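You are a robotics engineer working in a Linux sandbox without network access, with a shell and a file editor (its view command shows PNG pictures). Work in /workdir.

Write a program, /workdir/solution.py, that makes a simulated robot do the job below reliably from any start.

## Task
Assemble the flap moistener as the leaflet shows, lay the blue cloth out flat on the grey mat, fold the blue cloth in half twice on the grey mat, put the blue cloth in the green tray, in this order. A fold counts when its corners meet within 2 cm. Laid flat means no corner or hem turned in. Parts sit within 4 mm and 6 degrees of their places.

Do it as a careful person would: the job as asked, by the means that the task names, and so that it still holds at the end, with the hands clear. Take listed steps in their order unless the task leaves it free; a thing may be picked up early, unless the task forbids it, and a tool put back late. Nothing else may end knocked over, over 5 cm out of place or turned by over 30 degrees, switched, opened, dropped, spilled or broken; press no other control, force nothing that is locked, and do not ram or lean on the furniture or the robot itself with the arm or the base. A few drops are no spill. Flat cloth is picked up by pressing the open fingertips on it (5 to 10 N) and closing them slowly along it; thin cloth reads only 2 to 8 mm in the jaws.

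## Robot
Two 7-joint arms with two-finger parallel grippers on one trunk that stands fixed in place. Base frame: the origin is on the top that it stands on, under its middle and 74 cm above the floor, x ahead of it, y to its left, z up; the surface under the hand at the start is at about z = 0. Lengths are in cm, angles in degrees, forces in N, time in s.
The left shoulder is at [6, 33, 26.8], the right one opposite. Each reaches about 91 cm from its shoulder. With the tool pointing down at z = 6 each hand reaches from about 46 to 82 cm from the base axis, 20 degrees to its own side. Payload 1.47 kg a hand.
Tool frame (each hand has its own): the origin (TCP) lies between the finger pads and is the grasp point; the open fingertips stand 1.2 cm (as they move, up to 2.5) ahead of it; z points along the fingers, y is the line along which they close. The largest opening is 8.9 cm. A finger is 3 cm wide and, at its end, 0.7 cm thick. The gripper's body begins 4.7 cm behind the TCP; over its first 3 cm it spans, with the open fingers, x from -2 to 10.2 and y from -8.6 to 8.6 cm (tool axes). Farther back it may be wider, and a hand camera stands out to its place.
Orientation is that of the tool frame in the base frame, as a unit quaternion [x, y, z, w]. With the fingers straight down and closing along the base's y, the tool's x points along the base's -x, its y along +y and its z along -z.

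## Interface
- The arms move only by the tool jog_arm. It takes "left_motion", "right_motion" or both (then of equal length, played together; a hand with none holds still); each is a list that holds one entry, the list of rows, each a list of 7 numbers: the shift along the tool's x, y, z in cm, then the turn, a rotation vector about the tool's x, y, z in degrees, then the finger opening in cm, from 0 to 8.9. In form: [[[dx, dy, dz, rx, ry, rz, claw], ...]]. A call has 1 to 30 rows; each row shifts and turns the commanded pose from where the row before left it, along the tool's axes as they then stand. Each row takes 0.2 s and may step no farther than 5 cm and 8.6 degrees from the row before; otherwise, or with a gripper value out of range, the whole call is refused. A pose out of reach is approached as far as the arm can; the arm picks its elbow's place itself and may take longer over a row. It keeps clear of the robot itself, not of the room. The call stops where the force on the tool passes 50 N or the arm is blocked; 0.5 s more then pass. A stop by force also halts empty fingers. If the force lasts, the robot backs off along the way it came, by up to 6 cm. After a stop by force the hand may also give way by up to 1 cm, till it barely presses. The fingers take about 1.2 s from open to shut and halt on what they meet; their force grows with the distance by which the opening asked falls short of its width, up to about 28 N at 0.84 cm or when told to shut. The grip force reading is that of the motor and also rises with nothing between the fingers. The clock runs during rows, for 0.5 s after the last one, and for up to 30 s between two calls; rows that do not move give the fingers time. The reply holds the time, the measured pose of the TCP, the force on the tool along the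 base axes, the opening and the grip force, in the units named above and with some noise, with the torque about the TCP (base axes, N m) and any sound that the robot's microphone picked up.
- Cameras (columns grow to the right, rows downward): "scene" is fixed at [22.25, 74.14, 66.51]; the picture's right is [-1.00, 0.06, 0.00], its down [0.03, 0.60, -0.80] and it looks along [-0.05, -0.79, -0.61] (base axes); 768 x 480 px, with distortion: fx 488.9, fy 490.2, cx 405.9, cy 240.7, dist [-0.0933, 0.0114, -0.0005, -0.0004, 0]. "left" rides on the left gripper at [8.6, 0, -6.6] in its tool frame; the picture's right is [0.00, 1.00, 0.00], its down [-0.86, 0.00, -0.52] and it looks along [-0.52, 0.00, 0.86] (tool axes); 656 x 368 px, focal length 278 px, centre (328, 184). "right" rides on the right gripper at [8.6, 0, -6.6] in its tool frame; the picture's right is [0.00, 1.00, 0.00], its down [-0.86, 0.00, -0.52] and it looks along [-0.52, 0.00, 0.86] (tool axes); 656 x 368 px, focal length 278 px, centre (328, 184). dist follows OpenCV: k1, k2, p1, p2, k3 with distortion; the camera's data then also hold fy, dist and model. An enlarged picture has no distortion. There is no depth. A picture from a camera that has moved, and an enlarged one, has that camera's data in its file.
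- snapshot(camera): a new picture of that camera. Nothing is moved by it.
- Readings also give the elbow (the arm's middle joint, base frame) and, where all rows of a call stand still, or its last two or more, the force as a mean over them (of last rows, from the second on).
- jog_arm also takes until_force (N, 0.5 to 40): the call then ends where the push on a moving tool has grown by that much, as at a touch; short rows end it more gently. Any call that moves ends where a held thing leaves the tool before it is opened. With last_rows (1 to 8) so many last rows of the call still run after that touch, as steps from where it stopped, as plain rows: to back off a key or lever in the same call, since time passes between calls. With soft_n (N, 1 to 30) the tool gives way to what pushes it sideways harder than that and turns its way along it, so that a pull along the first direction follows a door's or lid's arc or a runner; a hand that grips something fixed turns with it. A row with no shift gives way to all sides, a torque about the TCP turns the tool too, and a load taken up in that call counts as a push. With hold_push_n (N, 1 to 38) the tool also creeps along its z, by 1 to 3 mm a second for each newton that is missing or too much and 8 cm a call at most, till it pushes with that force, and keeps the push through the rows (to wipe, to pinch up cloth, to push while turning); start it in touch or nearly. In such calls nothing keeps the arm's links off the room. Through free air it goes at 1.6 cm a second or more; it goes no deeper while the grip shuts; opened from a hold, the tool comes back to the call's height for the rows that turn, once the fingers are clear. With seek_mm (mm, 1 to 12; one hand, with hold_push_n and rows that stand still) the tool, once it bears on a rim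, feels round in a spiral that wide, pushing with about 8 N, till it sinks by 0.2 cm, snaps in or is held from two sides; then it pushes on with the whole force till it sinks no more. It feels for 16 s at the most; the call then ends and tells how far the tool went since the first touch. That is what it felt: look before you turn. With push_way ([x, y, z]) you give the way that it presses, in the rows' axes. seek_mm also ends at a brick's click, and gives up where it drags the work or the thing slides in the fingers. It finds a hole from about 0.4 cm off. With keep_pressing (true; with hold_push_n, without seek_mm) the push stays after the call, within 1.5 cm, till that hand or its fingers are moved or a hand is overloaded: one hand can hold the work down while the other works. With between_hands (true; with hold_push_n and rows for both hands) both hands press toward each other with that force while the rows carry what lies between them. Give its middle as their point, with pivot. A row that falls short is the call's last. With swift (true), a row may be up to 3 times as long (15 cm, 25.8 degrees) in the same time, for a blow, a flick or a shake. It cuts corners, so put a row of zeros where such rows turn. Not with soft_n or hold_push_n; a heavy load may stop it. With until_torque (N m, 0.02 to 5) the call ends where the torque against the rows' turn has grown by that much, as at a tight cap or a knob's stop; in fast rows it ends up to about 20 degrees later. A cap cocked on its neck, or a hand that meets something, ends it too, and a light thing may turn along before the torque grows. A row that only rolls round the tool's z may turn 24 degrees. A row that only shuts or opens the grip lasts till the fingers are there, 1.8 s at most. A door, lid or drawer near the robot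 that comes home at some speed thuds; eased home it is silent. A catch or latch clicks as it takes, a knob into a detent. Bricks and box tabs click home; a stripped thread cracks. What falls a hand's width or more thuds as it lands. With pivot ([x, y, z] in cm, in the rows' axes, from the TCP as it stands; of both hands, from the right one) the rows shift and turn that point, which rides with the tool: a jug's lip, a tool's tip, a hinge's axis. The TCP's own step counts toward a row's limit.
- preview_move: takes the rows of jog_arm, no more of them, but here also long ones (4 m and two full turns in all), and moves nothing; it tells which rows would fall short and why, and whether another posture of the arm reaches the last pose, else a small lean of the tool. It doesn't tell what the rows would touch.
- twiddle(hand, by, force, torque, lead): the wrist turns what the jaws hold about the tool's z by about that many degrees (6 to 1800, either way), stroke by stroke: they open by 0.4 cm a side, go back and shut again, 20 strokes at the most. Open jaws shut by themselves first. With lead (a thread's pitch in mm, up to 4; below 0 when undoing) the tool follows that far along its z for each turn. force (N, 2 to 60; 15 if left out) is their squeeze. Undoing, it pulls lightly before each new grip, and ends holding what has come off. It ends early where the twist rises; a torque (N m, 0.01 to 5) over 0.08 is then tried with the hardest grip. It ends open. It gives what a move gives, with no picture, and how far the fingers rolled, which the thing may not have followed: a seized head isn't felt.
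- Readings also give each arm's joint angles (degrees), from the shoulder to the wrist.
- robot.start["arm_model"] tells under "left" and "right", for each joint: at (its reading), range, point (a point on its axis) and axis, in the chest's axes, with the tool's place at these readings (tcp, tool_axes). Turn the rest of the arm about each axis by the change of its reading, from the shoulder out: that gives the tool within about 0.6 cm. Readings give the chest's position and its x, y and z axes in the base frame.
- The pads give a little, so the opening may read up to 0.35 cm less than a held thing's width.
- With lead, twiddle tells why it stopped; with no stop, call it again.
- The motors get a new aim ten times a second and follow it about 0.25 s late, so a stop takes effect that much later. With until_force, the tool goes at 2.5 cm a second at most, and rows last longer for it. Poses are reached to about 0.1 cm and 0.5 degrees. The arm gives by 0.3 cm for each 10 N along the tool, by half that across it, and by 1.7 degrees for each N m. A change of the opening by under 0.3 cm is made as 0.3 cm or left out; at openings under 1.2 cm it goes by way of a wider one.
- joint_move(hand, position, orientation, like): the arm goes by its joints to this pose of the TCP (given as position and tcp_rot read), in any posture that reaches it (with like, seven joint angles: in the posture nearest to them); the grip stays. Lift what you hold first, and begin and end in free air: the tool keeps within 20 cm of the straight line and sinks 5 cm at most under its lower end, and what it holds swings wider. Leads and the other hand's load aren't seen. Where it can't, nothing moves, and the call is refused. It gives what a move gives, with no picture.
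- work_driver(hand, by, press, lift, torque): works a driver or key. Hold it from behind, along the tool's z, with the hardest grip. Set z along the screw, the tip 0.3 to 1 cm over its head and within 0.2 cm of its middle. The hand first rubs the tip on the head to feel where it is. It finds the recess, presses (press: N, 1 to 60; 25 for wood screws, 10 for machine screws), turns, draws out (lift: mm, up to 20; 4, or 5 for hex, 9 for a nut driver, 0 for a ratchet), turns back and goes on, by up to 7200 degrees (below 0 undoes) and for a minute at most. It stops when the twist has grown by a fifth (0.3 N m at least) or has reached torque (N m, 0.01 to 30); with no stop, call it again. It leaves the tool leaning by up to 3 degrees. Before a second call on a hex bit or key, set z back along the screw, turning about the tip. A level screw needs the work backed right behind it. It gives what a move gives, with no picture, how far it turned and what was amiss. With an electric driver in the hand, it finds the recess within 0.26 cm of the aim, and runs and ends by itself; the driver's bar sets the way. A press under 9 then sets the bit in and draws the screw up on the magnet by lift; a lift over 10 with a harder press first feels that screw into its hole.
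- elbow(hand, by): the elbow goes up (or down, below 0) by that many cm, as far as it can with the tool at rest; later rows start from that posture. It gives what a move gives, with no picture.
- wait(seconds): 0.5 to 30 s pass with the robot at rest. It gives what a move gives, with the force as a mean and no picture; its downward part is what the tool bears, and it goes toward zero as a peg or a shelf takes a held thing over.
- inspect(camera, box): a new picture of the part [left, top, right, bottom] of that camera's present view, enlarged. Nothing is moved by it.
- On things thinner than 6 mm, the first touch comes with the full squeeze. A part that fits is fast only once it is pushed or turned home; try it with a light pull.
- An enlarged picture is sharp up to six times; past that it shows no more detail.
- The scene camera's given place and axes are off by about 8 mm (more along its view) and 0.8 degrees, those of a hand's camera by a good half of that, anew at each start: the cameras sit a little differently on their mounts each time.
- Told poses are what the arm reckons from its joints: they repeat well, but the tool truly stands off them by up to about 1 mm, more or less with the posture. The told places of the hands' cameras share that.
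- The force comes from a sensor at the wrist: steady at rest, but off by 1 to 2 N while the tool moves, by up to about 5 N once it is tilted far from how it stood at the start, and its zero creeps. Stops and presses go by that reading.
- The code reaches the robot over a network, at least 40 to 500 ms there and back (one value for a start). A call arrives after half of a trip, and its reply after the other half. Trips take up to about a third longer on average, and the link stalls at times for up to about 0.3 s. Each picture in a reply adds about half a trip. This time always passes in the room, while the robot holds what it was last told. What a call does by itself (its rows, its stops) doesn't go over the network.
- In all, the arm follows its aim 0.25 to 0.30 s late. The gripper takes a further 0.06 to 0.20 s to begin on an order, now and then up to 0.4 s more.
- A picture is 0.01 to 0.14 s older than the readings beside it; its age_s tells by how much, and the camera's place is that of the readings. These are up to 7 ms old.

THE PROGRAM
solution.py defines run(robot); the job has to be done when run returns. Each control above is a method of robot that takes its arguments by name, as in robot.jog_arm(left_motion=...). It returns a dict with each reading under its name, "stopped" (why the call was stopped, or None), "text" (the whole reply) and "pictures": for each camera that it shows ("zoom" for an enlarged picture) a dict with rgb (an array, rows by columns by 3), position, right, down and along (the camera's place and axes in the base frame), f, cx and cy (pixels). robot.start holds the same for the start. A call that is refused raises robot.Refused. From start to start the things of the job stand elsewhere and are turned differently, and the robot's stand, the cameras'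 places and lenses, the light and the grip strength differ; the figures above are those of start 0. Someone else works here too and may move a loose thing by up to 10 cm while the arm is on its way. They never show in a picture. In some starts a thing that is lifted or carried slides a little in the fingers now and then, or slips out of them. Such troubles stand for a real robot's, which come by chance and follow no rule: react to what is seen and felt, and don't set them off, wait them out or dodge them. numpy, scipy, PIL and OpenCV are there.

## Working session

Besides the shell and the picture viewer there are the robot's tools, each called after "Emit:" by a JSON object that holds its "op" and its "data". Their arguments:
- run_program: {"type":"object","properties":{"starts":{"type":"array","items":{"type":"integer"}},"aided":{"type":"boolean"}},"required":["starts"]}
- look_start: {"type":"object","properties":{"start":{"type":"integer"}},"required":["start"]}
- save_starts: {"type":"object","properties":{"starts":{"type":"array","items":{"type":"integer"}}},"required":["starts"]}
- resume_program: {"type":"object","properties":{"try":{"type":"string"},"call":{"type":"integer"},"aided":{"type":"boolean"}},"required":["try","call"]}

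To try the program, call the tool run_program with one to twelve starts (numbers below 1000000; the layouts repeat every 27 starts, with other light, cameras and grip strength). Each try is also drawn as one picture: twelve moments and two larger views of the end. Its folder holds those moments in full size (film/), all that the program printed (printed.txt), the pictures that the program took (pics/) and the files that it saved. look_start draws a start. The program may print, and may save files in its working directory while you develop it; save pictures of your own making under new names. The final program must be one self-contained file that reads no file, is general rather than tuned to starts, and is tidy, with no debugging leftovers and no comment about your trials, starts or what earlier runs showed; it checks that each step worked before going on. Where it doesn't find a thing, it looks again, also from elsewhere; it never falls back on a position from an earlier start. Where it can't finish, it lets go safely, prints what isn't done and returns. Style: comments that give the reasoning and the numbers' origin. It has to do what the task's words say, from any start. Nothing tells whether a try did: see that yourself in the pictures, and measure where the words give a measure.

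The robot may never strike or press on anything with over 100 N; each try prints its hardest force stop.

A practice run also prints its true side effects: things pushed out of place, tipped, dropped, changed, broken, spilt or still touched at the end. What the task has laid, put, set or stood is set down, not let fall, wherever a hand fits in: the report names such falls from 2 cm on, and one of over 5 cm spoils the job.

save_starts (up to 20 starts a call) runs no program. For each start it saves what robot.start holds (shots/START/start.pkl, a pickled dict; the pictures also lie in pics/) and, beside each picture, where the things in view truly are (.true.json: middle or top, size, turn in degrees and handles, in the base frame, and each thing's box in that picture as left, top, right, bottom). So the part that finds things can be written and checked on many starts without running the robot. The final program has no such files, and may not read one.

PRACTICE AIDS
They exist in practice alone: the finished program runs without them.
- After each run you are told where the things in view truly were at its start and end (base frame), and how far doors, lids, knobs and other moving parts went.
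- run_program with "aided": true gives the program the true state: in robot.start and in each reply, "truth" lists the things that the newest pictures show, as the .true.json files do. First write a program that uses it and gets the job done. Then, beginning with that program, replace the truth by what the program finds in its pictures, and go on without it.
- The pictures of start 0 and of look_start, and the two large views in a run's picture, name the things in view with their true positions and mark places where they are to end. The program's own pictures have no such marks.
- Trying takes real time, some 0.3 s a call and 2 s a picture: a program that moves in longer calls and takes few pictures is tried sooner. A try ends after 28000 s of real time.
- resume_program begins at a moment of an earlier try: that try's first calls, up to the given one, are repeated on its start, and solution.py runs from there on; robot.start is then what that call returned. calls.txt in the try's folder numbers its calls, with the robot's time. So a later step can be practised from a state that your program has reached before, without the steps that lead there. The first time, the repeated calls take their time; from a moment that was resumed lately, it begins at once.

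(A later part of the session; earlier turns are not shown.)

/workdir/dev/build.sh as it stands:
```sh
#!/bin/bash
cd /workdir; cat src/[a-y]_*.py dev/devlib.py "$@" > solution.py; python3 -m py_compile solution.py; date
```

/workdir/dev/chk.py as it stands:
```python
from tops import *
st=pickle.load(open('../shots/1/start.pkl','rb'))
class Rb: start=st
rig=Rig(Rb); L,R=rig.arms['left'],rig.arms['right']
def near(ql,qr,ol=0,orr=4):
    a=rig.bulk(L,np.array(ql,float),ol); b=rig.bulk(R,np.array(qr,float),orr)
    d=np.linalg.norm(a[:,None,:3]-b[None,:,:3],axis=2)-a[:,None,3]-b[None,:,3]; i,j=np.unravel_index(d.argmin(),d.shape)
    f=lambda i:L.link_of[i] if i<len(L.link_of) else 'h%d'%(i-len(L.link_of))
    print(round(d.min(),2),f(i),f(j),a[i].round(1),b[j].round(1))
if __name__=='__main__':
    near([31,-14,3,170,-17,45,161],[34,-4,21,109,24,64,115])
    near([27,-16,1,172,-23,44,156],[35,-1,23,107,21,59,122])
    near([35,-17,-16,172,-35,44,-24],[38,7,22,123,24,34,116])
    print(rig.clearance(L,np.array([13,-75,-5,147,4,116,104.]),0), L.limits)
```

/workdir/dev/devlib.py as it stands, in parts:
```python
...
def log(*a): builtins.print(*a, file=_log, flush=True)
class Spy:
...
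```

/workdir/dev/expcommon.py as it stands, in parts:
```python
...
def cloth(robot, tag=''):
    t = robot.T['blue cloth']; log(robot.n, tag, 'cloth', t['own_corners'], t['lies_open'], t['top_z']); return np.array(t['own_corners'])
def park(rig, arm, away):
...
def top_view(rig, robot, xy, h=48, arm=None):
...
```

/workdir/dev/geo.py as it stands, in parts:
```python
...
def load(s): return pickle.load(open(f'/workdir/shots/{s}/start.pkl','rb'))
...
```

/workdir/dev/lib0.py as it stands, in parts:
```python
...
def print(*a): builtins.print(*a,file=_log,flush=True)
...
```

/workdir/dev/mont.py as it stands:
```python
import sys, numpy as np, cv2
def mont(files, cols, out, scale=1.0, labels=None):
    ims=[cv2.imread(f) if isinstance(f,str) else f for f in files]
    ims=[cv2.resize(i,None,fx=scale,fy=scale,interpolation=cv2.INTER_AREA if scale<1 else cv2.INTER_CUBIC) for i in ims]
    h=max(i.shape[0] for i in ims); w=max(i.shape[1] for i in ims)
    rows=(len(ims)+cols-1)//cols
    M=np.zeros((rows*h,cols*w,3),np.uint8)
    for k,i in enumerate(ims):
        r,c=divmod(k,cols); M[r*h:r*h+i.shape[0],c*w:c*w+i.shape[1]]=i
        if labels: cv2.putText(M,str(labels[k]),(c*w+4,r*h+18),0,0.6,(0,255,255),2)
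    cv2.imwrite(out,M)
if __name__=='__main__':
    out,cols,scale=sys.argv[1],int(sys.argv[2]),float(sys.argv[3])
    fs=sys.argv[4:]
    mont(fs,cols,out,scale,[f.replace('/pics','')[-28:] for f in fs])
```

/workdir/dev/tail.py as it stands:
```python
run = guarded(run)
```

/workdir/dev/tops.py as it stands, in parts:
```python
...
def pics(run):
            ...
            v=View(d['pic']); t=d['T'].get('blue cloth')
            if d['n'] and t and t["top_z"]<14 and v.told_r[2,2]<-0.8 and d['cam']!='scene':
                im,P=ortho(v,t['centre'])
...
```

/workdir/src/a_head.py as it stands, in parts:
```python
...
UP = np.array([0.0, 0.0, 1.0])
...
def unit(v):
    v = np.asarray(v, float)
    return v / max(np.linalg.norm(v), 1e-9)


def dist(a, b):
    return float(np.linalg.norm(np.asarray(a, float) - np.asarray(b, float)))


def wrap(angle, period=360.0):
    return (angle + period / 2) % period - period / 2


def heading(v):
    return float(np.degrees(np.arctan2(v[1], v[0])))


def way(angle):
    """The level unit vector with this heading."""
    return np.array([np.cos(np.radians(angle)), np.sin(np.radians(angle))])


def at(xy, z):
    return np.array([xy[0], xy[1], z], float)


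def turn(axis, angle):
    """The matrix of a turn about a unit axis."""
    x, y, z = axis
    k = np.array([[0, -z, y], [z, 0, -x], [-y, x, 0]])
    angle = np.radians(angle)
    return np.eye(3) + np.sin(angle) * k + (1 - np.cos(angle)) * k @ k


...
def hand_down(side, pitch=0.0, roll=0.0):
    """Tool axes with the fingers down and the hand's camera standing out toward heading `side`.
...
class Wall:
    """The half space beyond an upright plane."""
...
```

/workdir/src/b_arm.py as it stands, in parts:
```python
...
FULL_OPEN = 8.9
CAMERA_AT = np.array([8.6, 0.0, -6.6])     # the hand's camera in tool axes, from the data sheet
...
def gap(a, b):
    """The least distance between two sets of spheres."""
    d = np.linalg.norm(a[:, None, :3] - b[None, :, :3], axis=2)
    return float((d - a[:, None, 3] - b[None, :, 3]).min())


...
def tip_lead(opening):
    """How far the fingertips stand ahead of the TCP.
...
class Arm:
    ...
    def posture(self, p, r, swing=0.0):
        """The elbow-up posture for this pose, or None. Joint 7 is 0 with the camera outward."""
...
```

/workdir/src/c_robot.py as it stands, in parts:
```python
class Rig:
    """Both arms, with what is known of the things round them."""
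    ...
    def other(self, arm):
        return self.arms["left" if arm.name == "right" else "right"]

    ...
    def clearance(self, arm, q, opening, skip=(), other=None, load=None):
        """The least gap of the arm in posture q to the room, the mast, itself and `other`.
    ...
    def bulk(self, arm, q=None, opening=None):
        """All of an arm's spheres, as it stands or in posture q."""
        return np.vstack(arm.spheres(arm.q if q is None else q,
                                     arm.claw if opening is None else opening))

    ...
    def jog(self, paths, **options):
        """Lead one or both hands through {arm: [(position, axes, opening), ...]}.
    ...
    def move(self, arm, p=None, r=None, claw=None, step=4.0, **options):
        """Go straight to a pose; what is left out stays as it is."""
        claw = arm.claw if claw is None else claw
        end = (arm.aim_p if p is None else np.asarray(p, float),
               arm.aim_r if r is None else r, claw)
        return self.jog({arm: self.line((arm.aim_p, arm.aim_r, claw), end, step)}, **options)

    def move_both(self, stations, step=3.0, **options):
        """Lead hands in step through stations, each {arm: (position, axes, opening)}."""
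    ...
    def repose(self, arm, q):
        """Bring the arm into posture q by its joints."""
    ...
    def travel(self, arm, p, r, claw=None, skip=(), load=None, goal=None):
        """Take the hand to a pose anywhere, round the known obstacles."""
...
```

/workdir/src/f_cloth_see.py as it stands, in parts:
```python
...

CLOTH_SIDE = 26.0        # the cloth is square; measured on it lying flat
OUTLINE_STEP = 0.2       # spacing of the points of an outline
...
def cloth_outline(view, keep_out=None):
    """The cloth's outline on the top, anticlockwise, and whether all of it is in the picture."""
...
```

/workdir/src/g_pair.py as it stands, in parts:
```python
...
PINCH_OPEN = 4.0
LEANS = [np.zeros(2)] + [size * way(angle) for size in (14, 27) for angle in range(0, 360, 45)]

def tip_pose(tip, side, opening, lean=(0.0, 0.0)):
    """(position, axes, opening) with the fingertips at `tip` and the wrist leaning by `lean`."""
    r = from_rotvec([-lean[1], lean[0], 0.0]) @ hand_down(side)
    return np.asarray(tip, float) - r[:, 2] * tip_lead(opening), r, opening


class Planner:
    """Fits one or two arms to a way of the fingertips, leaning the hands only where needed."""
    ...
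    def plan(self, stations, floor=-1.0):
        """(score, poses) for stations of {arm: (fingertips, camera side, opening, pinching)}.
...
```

```bash
cd /workdir; sed -i 's/^CLOTH_SIDE = 26.0 /CLOTH_SIDE = 28.4 /' src/f_cloth_see.py; sed -i 's/for size in (14, 27) for/for size in (14, 28) for/' src/g_pair.py; cat > dev/exp7lib.py <<'E'
OPEN = 2.6
def tips(arm): return arm.p + arm.r[:, 2] * tip_lead(arm.opening)
def side_of(arm): r = arm.aim_r; return heading(r[:2, 0] + np.array([-r[1, 1], r[0, 1]]))
def look(rig, robot, tag='top'):
    v = top_view(rig, robot, np.array(robot.T['blue cloth']['centre'][:2]), 50); oc = cloth(robot, tag); return oc, cloth_outline(v)[0]
def do_pinch(rig, poses, f=7):
    rig.move_both([{a: (p + [0, 0, 1.0], r, o) for a, (p, r, o) in poses.items()}])
    for arm, (p, r, o) in poses.items():
        rig.move(arm, p - [0, 0, 0.8], step=0.3, until_force=3)
    for arm, (p, r, o) in poses.items():
        rig.jog({arm: [(arm.aim_p, arm.aim_r, c) for c in [o] + list(np.linspace(o, 0, 5))]}, hold_push_n=f)
        log('pinch', arm.name, tips(arm), arm.opening)
def chord(rig, m, h, d, z, cams, twist=0, o=0, pinch=False):
    """h: heading from right hand to left hand. twist>0: cloth trails to the left of h."""
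    L, R = rig.arms['left'], rig.arms['right']
    return {L: (at(m + way(h) * d / 2, z), h + cams[0] + twist, o, pinch), R: (at(m - way(h) * d / 2, z), h + cams[1] - twist, o, pinch)}
CAMS = ((0, 180), (0, 0), (180, 180), (180, 0))
def grab(rig, hover, down):
    order = sorted(hover, key=lambda a: -gap(rig.bulk(a, a.posture(*hover[a][:2])), rig.bulk(rig.other(a))))
    for arm in order: rig.travel(arm, *hover[arm])
    do_pinch(rig, down)
def let_go(rig, arms, o=OPEN):
    rig.jog({a: [(a.aim_p, a.aim_r, o)] for a in arms})
    rig.move_both([{a: (a.aim_p + [0, 0, 7], a.aim_r, o) for a in arms}])
def hem(rig, A, B, inside, then):
    """pinch corners A,B; then(h0, m0, d0, cams, tw0) -> stations"""
    pl = Planner(rig); best = None
    for a, b in ((A, B), (B, A)):
        h0 = heading(a - b); s = np.sign(way(h0 + 90) @ (inside - a)); m0 = (a + b) / 2 + s * way(h0 + 90) * 1.05; d0 = dist(a, b) - 2.1
        for cams in CAMS:
            for more, tag in then(h0, m0, d0, cams, s):
                x = pl.plan([chord(rig, m0, h0, d0 + 4, 7, cams, 45 * s, OPEN), chord(rig, m0, h0, d0, 0, cams, 45 * s, OPEN, True)] + more, -1 if best is None else best[0])
                if x and (best is None or x[0] > best[0]): best = (x[0], x[1], cams, tag)
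    log('hem', best[0], best[2:]); return pl, best
def spread(rig, robot, A, B, inside, E, phi):
    L, R = rig.arms['left'], rig.arms['right']; D = CLOTH_SIDE - 1.9; run = D + 5; S = E - way(phi) * run
    def lay(h, d, cams):
        s = np.sign(way(h + 90) @ -way(phi))
        return [chord(rig, E - way(phi) * x, h, d, z, cams, 45 * s * t) for x, z, t in ((run, D + 3, 0), (run - 8, D - 3, 0), (12, 10.5, 0.3), (2.5, 1.6, 1), (0, 0.5, 1))]
    def then(h0, m0, d0, cams, s):
        for h in (phi + 90, phi - 90):
            dh = wrap(h - h0)
            if abs(dh) < 110: yield [chord(rig, m0, h0, d0 - 3, 7, cams, 20 * s), chord(rig, (m0 + S) / 2, h0 + dh / 2, 22, 22, cams), chord(rig, S, h, 22, D + 4, cams)] + lay(h, 24.5, cams), h
    pl, (_, poses, cams, h) = hem(rig, A, B, inside, then)
    grab(rig, *poses[:2]); rig.move_both(poses[2:5], step=4)
    w = at(way(h), 0)
    why = rig.jog({a: [(a.aim_p + s * w * 0.4 * (i + 1), a.aim_r, 0) for i in range(18)] for a, s in ((L, 1), (R, -1))}, until_force=2.5)
    d = dist(tips(L), tips(R)); log('stretched', bool(why), d, L.force, R.force, L.opening, R.opening); d -= 0.8
    robot.snapshot(camera='scene'); cloth(robot, 'hang')
    x = pl.plan(lay(h, d, cams), -5); log('lay', x[0]); rig.move_both(x[1], step=2)
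    log('laid', tips(L), tips(R), L.opening, R.opening, L.force, R.force); let_go(rig, (L, R))
def fold1(rig, robot, A, B, A2, B2):
    L, R = rig.arms['left'], rig.arms['right']; far, near = (A + B) / 2, (A2 + B2) / 2; t = unit(near - far); n = dist(far, near)
    def then(h0, m0, d0, cams, s):
        h1 = h0 + wrap(heading(A2 - B2) - h0, 180); d = CLOTH_SIDE - 3.8 + 0.3; a, b = far + t * 1.5, near - t * 1.9
        yield [chord(rig, a + (b - a) * x, h0 + (h1 - h0) * x, d, z, cams, 45 * s * tw) for x, z, tw in ((0.04, 2.5, 0.8), (0.2, 7.5, 0.3), (0.45, 11.5, 0), (0.65, 10, 0), (0.9, 4, -0.7), (1, 0.9, -1))], 0
    pl, (_, poses, cams, _) = hem(rig, A, B, near, then)
    grab(rig, *poses[:2]); rig.move_both(poses[2:], step=2)
    log('folded', tips(L), tips(R), L.opening, R.opening, L.force, R.force); let_go(rig, (L, R))
E
cat > dev/exp7.py <<'E'
def run(robot):
    robot = Spy(robot); rig = Rig(robot); L, R = rig.arms['left'], rig.arms['right']
    robot.wait(seconds=0.5); robot.snapshot(camera='right'); oc = cloth(robot); park(rig, R, np.array([35., 15]))
    c = oc[1, :2]; d = unit(oc[:, :2].mean(axis=0) - c); side = wrap(heading(d) + 90 - 30, 180) + 30
    rig.travel(L, *tip_pose(at(c + 1.5 * d, 6), side, OPEN)); do_pinch(rig, {L: tip_pose(at(c + 1.5 * d, 0), side, OPEN)})
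    rig.move(L, L.aim_p + [0, 7, 0.6]); let_go(rig, [L])
    oc, loop = look(rig, robot)
    spread(rig, robot, oc[0, :2], oc[1, :2], loop.mean(axis=0), np.array([18.0, 11.5]), 180)
    oc, loop = look(rig, robot); o = oc[:, :2]
    fold1(rig, robot, o[2], o[3], o[1], o[0])
    oc, loop = look(rig, robot)
E
dev/build.sh dev/expcommon.py dev/exp7lib.py dev/exp7.py dev/tail.py
```

```text
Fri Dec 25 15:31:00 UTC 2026
```

Emit:
{"op": "resume_program", "data": {"try": "runs/011_start23", "call": 48, "aided": true}}

```text
start 23: the program ran to its end; ended at 248 s after 41 calls; force stops 1, the hardest at 54 N; side effects: none; picture: runs/013_start23/film.png
truly, at the start (base frame, cm): moistener foot middle [16.4, -10.3, 0.8], turned -79.0 degrees; blue well middle [18.7, -26.7, 2.6], turned 178.0 degrees; felt wick middle [28.8, -12.5, 0.9], turned 130.0 degrees; white roller middle [32.9, -23.1, 2.2], turned -3.0 degrees; steel collar middle [40.0, -10.8, 0.6], turned -140.0 degrees; blue cloth middle [27.6, 22.7, 2.5], its own corners [[23.8, 23.4, 1.0], [26.3, 12.1, 0.2], [24.0, 23.7, 5.5], [24.5, 33.7, 0.1]], 24% lying open; grey mat top [28.3, 19.0, 0.0], turned -90.0 degrees; green tray top [31.5, -43.7, 0.4], turned -93.0 degrees; roller chock middle [33.1, -23.1, 0.6], turned -93.0 degrees; moistener leaflet middle [63.1, -15.7, 13.3], turned -80.0 degrees; green tray middle [31.5, -43.7, 1.1], turned -93.0 degrees
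truly, at the end (base frame, cm): moistener foot middle [16.4, -10.3, 0.8], turned -79.0 degrees; blue well middle [18.7, -26.7, 2.6], turned 178.0 degrees; felt wick middle [28.8, -12.5, 0.9], turned 130.0 degrees; white roller middle [32.9, -23.1, 2.2], turned -3.0 degrees; steel collar middle [40.0, -10.8, 0.6], turned -140.0 degrees; blue cloth middle [26.8, 29.2, 1.0], its own corners [[18.7, 24.4, 0.8], [29.8, 35.0, 1.8], [44.9, 27.2, 1.9], [28.2, 18.0, 0.1]], 39% lying open; grey mat top [28.3, 19.0, 0.0], turned -90.0 degrees; green tray top [31.5, -43.7, 0.4], turned -93.0 degrees; roller chock middle [33.1, -23.1, 0.6], turned -93.0 degrees; moistener leaflet middle [63.1, -15.7, 13.3], turned -80.0 degrees; green tray middle [31.5, -43.7, 1.1], turned -93.0 degrees; yellow t-shirt middle [28.8, 54.4, 5.2], its own corners (two of the hem, then the upper outer ends) [[38.5, 57.5, 4.9], [38.2, 51.0, 5.5], [31.6, 48.8, 5.0], [31.0, 60.0, 5.0]], the middle of its top edge [38.7, 54.5, 4.7], 28% lying open
```

```bash
cd /workdir; cut -c1-170 runs/013_start23/log.txt; grep -i 'passed its\|blocked\|reach' runs/013_start23/spy.txt | cut -c1-400; cd dev; sed -i 's/t\["top_z"\]<14 and v.told_r\[2,2\]<-0.8/t["top_z"]<14 and v.told_r[2,2]<-0.96 and v.told_p[2]>45/' tops.py;  python3 tops.py 4 ../runs/013*
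```

```text
2  cloth [[42.3, -6.8, 1.6], [40.3, 21.5, 0.5], [23.6, 22.6, 0.2], [24.7, -3.0, 0.2]] 0.75 1.9
pinch left [39.74 19.93  0.18] 0.24
11 top cloth [[48.3, 2.0, 0.1], [40.0, 28.6, 0.1], [22.7, 26.0, 0.7], [29.9, 1.3, 0.2]] 0.8 1.8
hem 1.3 ((180, 0), 90)
pinch left [39.33 27.34  0.16] 0.29
pinch right [47.08  3.01  0.16] 0.0
stretched False 36.65485236304002 [ 0.1  0.  -0.5] [ 0.3 -0.1 -0.9] 0.29 0.0
21 hang cloth [[51.8, 32.4, 8.3], [50.0, 29.4, 29.8], [57.0, 38.3, 7.2], [40.8, 20.4, 1.0]] 0.22 31.7
lay 1.3
laid [18.48 29.48  0.79] [19.06 -6.25  1.62] 0.29 0.0 [0.1 0.  1.7] [ 0.5 -0.8  1.2]
27 top cloth [[39.0, 26.7, 1.5], [18.5, 28.4, 1.5], [41.7, 28.8, 1.0], [39.8, 21.0, 0.8]] 0.49 3.0
hem 0.09243361015992468 ((0, 180), 0)
pinch left [40.73 27.91  0.73] 0.79
pinch right [39.33 22.64  0.84] 0.19
folded [42.78 26.04  0.65] [18.42 28.04  0.63] 0.17 0.19 [-3.4  0.   2.5] [ 4.4 -1.3  4.3]
41 top cloth [[18.7, 24.4, 0.8], [29.8, 35.0, 1.8], [44.9, 27.2, 1.9], [28.2, 18.0, 0.1]] 0.39 4.6
22 78 183.8 jog_arm {} L25 p[19.62, 29.48, 2.95] f[0.1, 0.0, 1.7] o0.29 q[28, -15, -21, 170, -2, 51, -124] R25 p[19.03, -6.27, 4.04] f[0.5, -0.8, 1.2] o0.0 q[29, -11, 39, 164, 15, 24, -81] stops so far: 1, the hardest at 54 N stopped in row 25 (right hand): the force on the tool passed its limit at 54 N (the readings are from after the stop); the commanded pose is now the measured one
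```

View /workdir/view/a.png

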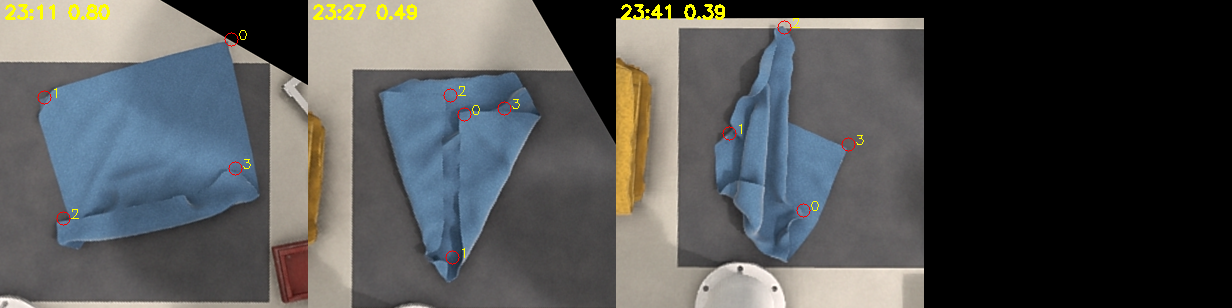

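```bash
cd /workdir
cd dev; cat > chk3.py <<'E'
from chk import *
rig.obstacles={'a':Wall((76.5,0),(1,0)),'b':Wall((36.6,36.6),(1,1)),'c':Wall((-29.6,29.6),(-1,1)),'d':Wall((36.6,-36.6),(1,-1)),'e':Wall((-29.6,-29.6),(-1,-1))}
for W in ((28,17,62),(26,16,64),(30,16,66)):
  for side,pitch,spin in ((-15,12,0),(-15,12,80),(-15,12,-80),(-15,42,0),(-15,30,-60),(-15,30,60)):
    r=hand_down(side,pitch)@turn(UP,-spin); p=np.array(W)+24.7*r[:,2]; q=L.posture(p,r)
    m=np.diag([1,-1,1]); r2=m@r@m; q2=R.posture(m@p,r2)
    print(W,side,pitch,spin,p.round(),(p+r@CAMERA_AT).round(),q.round(),round(rig.clearance(L,q,8.9,(),rig.bulk(R,q2)),1))
E
python3 chk3.py; python3 -c "import cv2; print(cv2.__version__, hasattr(cv2,'SIFT_create'))"
python3 - <<'E'
import pickle,numpy as np
for s in range(29):
    d=pickle.load(open(f'/workdir/shots/{s}/start.pkl','rb')); print(s,np.round(d['left_position']),np.round(d['left_joint angles']),np.round(d['right_position']),np.round(d['right_joint angles']))
E
```

```text
(28, 17, 62) -15 12 0 [33. 16. 38.] [40. 14. 46.] [ 36. -39.   0. 129.  -4.  79.  21.] 2.5
(28, 17, 62) -15 12 80 [33. 16. 38.] [35. 24. 45.] [ 36. -39.   0. 129.  -4.  79. 101.] 2.5
(28, 17, 62) -15 12 -80 [33. 16. 38.] [31.  7. 45.] [ 36. -39.   0. 129.  -4.  79. -59.] 2.5
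(28, 17, 62) -15 42 0 [44. 13. 44.] [46. 12. 54.] [ 33. -37.   0. 133. -17.  45.  25.] 3.2
(28, 17, 62) -15 30 -60 [40. 14. 41.] [38.  6. 48.] [ 34. -39.   0. 132. -11.  58. -37.] 2.7
(28, 17, 62) -15 30 60 [40. 14. 41.] [42. 21. 48.] [ 34. -39.   0. 132. -11.  58.  83.] 2.7
(26, 16, 64) -15 12 0 [31. 15. 40.] [38. 13. 48.] [ 40. -40.   0. 126.  -5.  83.  25.] 2.6
(26, 16, 64) -15 12 80 [31. 15. 40.] [33. 23. 47.] [ 40. -40.   0. 126.  -5.  83. 105.] 2.6
(26, 16, 64) -15 12 -80 [31. 15. 40.] [29.  6. 47.] [ 40. -40.   0. 126.  -5.  83. -55.] 2.6
(26, 16, 64) -15 42 0 [42. 12. 46.] [44. 11. 56.] [ 37. -39.   0. 131. -19.  50.  29.] 2.9
(26, 16, 64) -15 30 -60 [38. 13. 43.] [36.  5. 50.] [ 39. -40.   0. 130. -13.  63. -33.] 2.6
(26, 16, 64) -15 30 60 [38. 13. 43.] [40. 20. 50.] [ 39. -40.   0. 130. -13.  63.  87.] 2.6
(30, 16, 66) -15 12 0 [35. 15. 42.] [42. 13. 50.] [ 35. -33.   0. 119.  -4.  83.  20.] 5.3
(30, 16, 66) -15 12 80 [35. 15. 42.] [37. 23. 49.] [ 35. -33.   0. 119.  -4.  83. 100.] 5.2
(30, 16, 66) -15 12 -80 [35. 15. 42.] [33.  6. 49.] [ 35. -33.   0. 119.  -4.  83. -60.] 5.2
(30, 16, 66) -15 42 0 [46. 12. 48.] [48. 11. 58.] [ 33. -32.   0. 123. -16.  49.  24.] 5.4
(30, 16, 66) -15 30 -60 [42. 13. 45.] [40.  5. 52.] [ 34. -33.   0. 122. -11.  62. -38.] 5.3
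(30, 16, 66) -15 30 60 [42. 13. 45.] [44. 20. 52.] [ 34. -33.   0. 122. -11.  62.  82.] 4.5
4.12.0 True
0 [39. -3. 29.] [  43.    2.    4.  104.   -0.   74. -132.] [ 37. -52.  34.] [-59. -24.  22. 120.   9.  82. 140.]
1 [37. 13. 35.] [  61.  -23.  -22.  117.   -8.   84. -139.] [ 37. -28.  36.] [  73.  -48.  -39.  123.  -28.   97. -139.]
2 [36. 15. 35.] [  61.  -26.  -23.  120.  -10.   85. -139.] [ 37. -12.  34.] [  61.  -22.  -22.  118.   -8.   82. -138.]
3 [38. -7. 35.] [  47.    8.    4.   87.   -1.   85. -128.] [  7. -73.  29.] [-86. -15.  -2. 122.  -1.  74.  92.]
4 [44. 14. 29.] [  60.  -11.  -31.  117.   -6.   73. -148.] [ 35. -18.  35.] [  63.  -34.  -25.  123.  -14.   88. -138.]
5 [37. 13. 34.] [  61.  -23.  -22.  120.   -9.   82. -138.] [ 41. -21.  28.] [  79.  -34.  -48.  128.  -25.   77. -138.]
6 [39. 51. 32.] [-43. -21.  12. 122.   4.  78. 147.] [46.  7. 25.] [  40.   18.    6.   90.   -2.   72. -134.]
7 [39.  4. 31.] [  40.   -8.    1.  113.    0.   75. -139.] [ 44. -32.  27.] [  69.  -35.  -55.  127.  -29.   77. -153.]
8 [46. -8. 27.] [  45.   19.    2.   85.   -1.   76. -134.] [ 38. -52.  31.] [-58. -24.  23. 125.   9.  77. 141.]
9 [39. -4. 28.] [  43.    3.    5.  106.   -0.   71. -132.] [ 47. -46.  27.] [-63. -12.  42. 119.   9.  70. 156.]
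10 [39.  6. 31.] [  36.  -11.    3.  114.    1.   76. -141.] [ 43. -33.  31.] [  95.  -65.  -54.  118.  -50.  106. -133.]
11 [45. 10. 27.] [  27.   -5.    3.  115.    0.   70. -150.] [ 39. -24.  32.] [  75.  -40.  -43.  125.  -26.   88. -139.]
12 [49. -9. 25.] [  39.   25.    8.   80.   -3.   75. -134.] [  7. -73.  33.] [-90. -15.   1. 116.   0.  80.  91.]
13 [39.  5. 29.] [  40.   -9.    0.  116.    0.   73. -140.] [ 44. -36.  27.] [  66.  -40.  -55.  127.  -32.   80. -155.]
14 [37. 13. 35.] [  61.  -23.  -22.  118.   -9.   84. -139.] [ 46. -32.  27.] [  70.  -31.  -56.  124.  -26.   76. -155.]
15 [43. 17. 28.] [  39.  -15.  -14.  123.   -4.   72. -154.] [ 40. -22.  32.] [  77.  -36.  -45.  123.  -25.   85. -139.]
16 [46.  6. 25.] [  29.    2.    5.  112.   -0.   67. -146.] [ 38. -35.  36.] [  90.  -68.  -44.  118.  -45.  114. -132.]
17 [46. -0. 25.] [  28.    9.   13.  102.   -2.   69. -139.] [ 45. -46.  30.] [-69. -19.  43. 118.  13.  76. 149.]
18 [46. -1. 27.] [  26.   10.   16.   98.   -3.   73. -138.] [ 35. -53.  33.] [-54. -24.  15. 123.   6.  81. 139.]
19 [57.  7. 26.] [   0.   22.   34.   87.  -13.   75. -144.] [ 42. -26.  34.] [  90.  -46.  -52.  116.  -35.   95. -135.]
20 [43. 17. 27.] [  39.  -14.  -14.  124.   -4.   70. -153.] [ 42. -20.  28.] [  80.  -32.  -49.  127.  -24.   76. -138.]
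21 [39.  6. 29.] [  40.  -11.   -1.  118.   -0.   73. -141.] [ 58. -33.  25.] [ 112.  -43.  -88.  100.  -44.   84. -150.]
22 [39. -5. 28.] [  42.    4.    8.  104.   -1.   72. -130.] [ 40. -50.  33.] [-61. -22.  28. 120.  10.  80. 144.]
23 [38. 10. 29.] [  48.  -17.  -10.  124.   -3.   73. -141.] [ 33. -22.  36.] [  60.  -41.  -23.  127.  -15.   92. -139.]
24 [38. 11. 31.] [  44.  -18.   -8.  121.   -2.   77. -142.] [ 37. -27.  32.] [  71.  -48.  -41.  129.  -29.   90. -139.]
25 [38. -7. 32.] [  46.    8.    6.   93.   -1.   79. -128.] [  7. -73.  35.] [-89. -15.   0. 113.   0.  82.  91.]
26 [39.  6. 34.] [  33.  -11.    6.  111.    1.   80. -142.] [ 47. -29.  26.] [  75.  -27.  -60.  124.  -24.   72. -154.]
27 [39. -4. 29.] [  44.    3.    5.  103.   -0.   74. -131.] [ 38. -47.  35.] [-60. -28.  28. 120.  13.  86. 143.]
28 [39.  5. 31.] [  35.  -10.    5.  114.    1.   76. -141.] [ 37. -27.  31.] [  72.  -48.  -41.  130.  -29.   90. -139.]
```

```bash
cd /workdir; cat > dev/exp8.py <<'E'
def survey_pose(arm, pitch, spin):
    r = hand_down(-15, pitch) @ turn(UP, -spin); p = np.array([30., 16, 66]) + 24.7 * r[:, 2]
    m = np.diag([1, -arm.mirror, 1]); return m @ p, m @ r @ m
def run(robot):
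    robot = Spy(robot); rig = Rig(robot); arms = list(rig.arms.values())
    homes = {a: a.posture(*survey_pose(a, 12, 0)) for a in arms}
    rig.move_both([{a: (at(a.p, max(a.p[2], 37)), a.r, FULL_OPEN) for a in arms}], step=4.5)
    for arm in sorted(arms, key=lambda a: -gap(rig.bulk(a, homes[a]), rig.bulk(rig.other(a)))): rig.repose(arm, homes[arm])
    for pitch, spin in ((12, 0), (12, 80), (30, 60), (42, 0), (30, -60), (12, -80)):
        rig.move_both([{a: (*survey_pose(a, pitch, spin), FULL_OPEN) for a in arms}], step=4.5)
        for a in arms: robot.snapshot(camera=a.name)
E
dev/build.sh dev/exp8.py dev/tail.py
```

```text
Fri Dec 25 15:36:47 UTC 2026
```

Emit:
{"op": "run_program", "data": {"starts": [6,8,9,20], "aided": true}}

```text
start 6: the program ran to its end; ended at 21 s after 21 calls; force stops 0; side effects: none; picture: runs/014_start6/film.png
truly, at the start (base frame, cm): moistener foot middle [46.1, 12.2, 0.8], turned 31.0 degrees; blue well middle [48.9, 32.4, 2.6], turned 53.0 degrees; felt wick middle [60.2, 22.5, 0.9], turned -66.0 degrees; white roller middle [39.4, 44.5, 2.2], turned 143.0 degrees; steel collar middle [36.3, 24.8, 0.6], turned -70.0 degrees; blue cloth middle [20.0, 0.9, 2.6], its own corners [[21.3, -3.1, 1.6], [29.0, 7.0, 0.2], [24.6, -2.3, 3.0], [14.4, -7.9, 0.1]], 21% lying open; grey mat top [16.0, 6.6, 0.0], turned 45.0 degrees; green tray top [58.7, 52.0, 0.4], turned 39.0 degrees; moistener leaflet middle [26.9, 58.4, 13.3], turned 39.0 degrees; roller chock middle [39.3, 44.6, 0.6], turned 52.0 degrees; green tray middle [58.7, 52.0, 1.1], turned 39.0 degrees
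truly, at the end (base frame, cm): moistener foot middle [46.1, 12.2, 0.8], turned 31.0 degrees; blue well middle [48.9, 32.4, 2.6], turned 53.0 degrees; felt wick middle [60.2, 22.5, 0.9], turned -66.0 degrees; white roller middle [39.4, 44.5, 2.2], turned 143.0 degrees; steel collar middle [36.3, 24.8, 0.6], turned -70.0 degrees; blue cloth middle [20.0, 0.9, 2.6], its own corners [[21.3, -3.1, 1.6], [29.0, 7.0, 0.2], [24.6, -2.3, 3.0], [14.4, -7.9, 0.1]], 21% lying open; grey mat top [16.0, 6.6, 0.0], turned 45.0 degrees; green tray top [58.7, 52.0, 0.4], turned 39.0 degrees

start 8: the program ran to its end; ended at 23 s after 21 calls; force stops 0; side effects: none; picture: runs/014_start8/film.png
truly, at the start (base frame, cm): moistener foot middle [26.1, -35.0, 0.8], turned 104.0 degrees; blue well middle [41.0, -55.2, 2.6], turned 144.0 degrees; felt wick middle [49.0, -23.8, 0.9], turned 147.0 degrees; white roller middle [42.1, -42.0, 2.2], turned 47.0 degrees; steel collar middle [43.0, -30.4, 0.6], turned 126.0 degrees; blue cloth middle [7.1, -14.3, 2.7], its own corners [[4.7, -15.5, 0.1], [16.2, -20.2, 0.4], [4.2, -16.8, 4.2], [-2.1, -11.6, 0.1]], 18% lying open; grey mat top [13.6, -9.0, 0.0], turned -45.0 degrees; green tray top [60.3, -50.9, 0.4], turned -39.0 degrees; moistener leaflet middle [63.4, -13.7, 13.3], turned -47.0 degrees; roller chock middle [42.2, -41.8, 0.6], turned -43.0 degrees; green tray middle [60.3, -50.9, 1.1], turned -39.0 degrees
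truly, at the end (base frame, cm): moistener foot middle [26.1, -35.0, 0.8], turned 104.0 degrees; blue well middle [41.0, -55.2, 2.6], turned 144.0 degrees; felt wick middle [49.0, -23.8, 0.9], turned 147.0 degrees; white roller middle [42.1, -42.0, 2.2], turned 47.0 degrees; steel collar middle [43.0, -30.4, 0.6], turned 126.0 degrees; blue cloth middle [7.1, -14.3, 2.7], its own corners [[4.7, -15.5, 0.1], [16.2, -20.2, 0.4], [4.2, -16.8, 4.2], [-2.1, -11.6, 0.1]], 18% lying open; grey mat top [13.6, -9.0, 0.0], turned -45.0 degrees; green tray top [60.3, -50.9, 0.4], turned -39.0 degrees; moistener leaflet middle [63.4, -13.7, 13.3], turned -47.0 degrees

start 9: the program ran to its end; ended at 22 s after 21 calls; force stops 0; side effects: none; picture: runs/014_start9/film.png
truly, at the start (base frame, cm): moistener foot middle [1.0, -16.6, 0.8], turned 169.0 degrees; blue well middle [16.4, -22.5, 2.6], turned -67.0 degrees; felt wick middle [32.6, -27.9, 0.9], turned 74.0 degrees; white roller middle [25.0, -29.2, 2.2], turned 4.0 degrees; steel collar middle [29.9, -12.4, 0.6], turned 167.0 degrees; blue cloth middle [27.0, 17.4, 2.5], its own corners [[22.9, 18.3, 0.6], [26.2, 6.4, 0.2], [21.4, 15.6, 5.4], [22.6, 24.8, 0.1]], 22% lying open; grey mat top [23.3, 14.0, 0.0], turned -90.0 degrees; green tray top [28.3, -47.8, 0.4], turned -84.0 degrees; moistener leaflet middle [56.2, -19.9, 13.3], turned -95.0 degrees; green tray middle [28.3, -47.8, 1.1], turned -84.0 degrees; roller chock middle [25.1, -29.2, 0.6], turned -86.0 degrees
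truly, at the end (base frame, cm): moistener foot middle [1.0, -16.6, 0.8], turned 169.0 degrees; blue well middle [16.4, -22.5, 2.6], turned -67.0 degrees; felt wick middle [32.6, -27.9, 0.9], turned 74.0 degrees; white roller middle [25.0, -29.2, 2.2], turned 4.0 degrees; steel collar middle [29.9, -12.4, 0.6], turned 167.0 degrees; blue cloth middle [27.0, 17.4, 2.5], its own corners [[22.9, 18.3, 0.6], [26.2, 6.4, 0.2], [21.4, 15.6, 5.4], [22.6, 24.8, 0.1]], 22% lying open; grey mat top [23.3, 14.0, 0.0], turned -90.0 degrees; green tray top [28.3, -47.8, 0.4], turned -84.0 degrees; moistener leaflet middle [56.2, -19.9, 13.3], turned -95.0 degrees

start 20: the program ran to its end; ended at 29 s after 21 calls; force stops 0; side effects: none; picture: runs/014_start20/film.png
truly, at the start (base frame, cm): moistener foot middle [16.2, -2.3, 0.8], turned 66.0 degrees; blue well middle [20.2, -18.7, 2.6], turned -66.0 degrees; felt wick middle [42.0, -7.3, 0.9], turned -39.0 degrees; white roller middle [42.8, -18.8, 2.2], turned 34.0 degrees; steel collar middle [32.2, -4.3, 0.6], turned -10.0 degrees; blue cloth middle [31.3, 26.6, 2.1], its own corners [[28.0, 27.6, 0.1], [31.1, 15.6, 0.2], [28.5, 27.5, 4.7], [28.5, 38.4, 0.2]], 27% lying open; grey mat top [28.3, 24.0, 0.0], turned -90.0 degrees; green tray top [31.8, -38.0, 0.4], turned -89.0 degrees; moistener leaflet middle [59.5, -15.5, 13.3], turned -93.0 degrees; roller chock middle [43.0, -18.7, 0.6], turned -56.0 degrees; green tray middle [31.8, -38.0, 1.1], turned -89.0 degrees
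truly, at the end (base frame, cm): moistener foot middle [16.2, -2.3, 0.8], turned 66.0 degrees; blue well middle [20.2, -18.7, 2.6], turned -66.0 degrees; felt wick middle [42.0, -7.3, 0.9], turned -39.0 degrees; white roller middle [42.8, -18.8, 2.2], turned 34.0 degrees; steel collar middle [32.2, -4.3, 0.6], turned -10.0 degrees; blue cloth middle [31.3, 26.6, 2.1], its own corners [[28.0, 27.6, 0.1], [31.1, 15.6, 0.2], [28.5, 27.5, 4.7], [28.5, 38.4, 0.2]], 27% lying open; grey mat top [28.3, 24.0, 0.0], turned -90.0 degrees; green tray top [31.8, -38.0, 0.4], turned -89.0 degrees; moistener leaflet middle [59.5, -15.5, 13.3], turned -93.0 degrees; roller chock middle [43.0, -18.7, 0.6], turned -56.0 degrees
```

```bash
cd /workdir; cat > dev/sheet.py <<'E'
from tops import *
# sheet.py run cols scale [first last]
run=sys.argv[1]; ds=[d for d in pics(run) if d['n']]
if len(sys.argv)>4: ds=[d for d in ds if int(sys.argv[4])<=d['n']<=int(sys.argv[5])]
mont([np.ascontiguousarray(d['pic']['rgb'][...,::-1]) for d in ds],int(sys.argv[2]),'/workdir/view/a.png',float(sys.argv[3]),['%d %s'%(d['n'],d['tag']) for d in ds])
E
cd dev; python3 sheet.py ../runs/014_start8 4 0.6; cp ../view/a.png ../view/b.png;  python3 sheet.py ../runs/014_start6 4 0.6
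```

```text
(no output)
```

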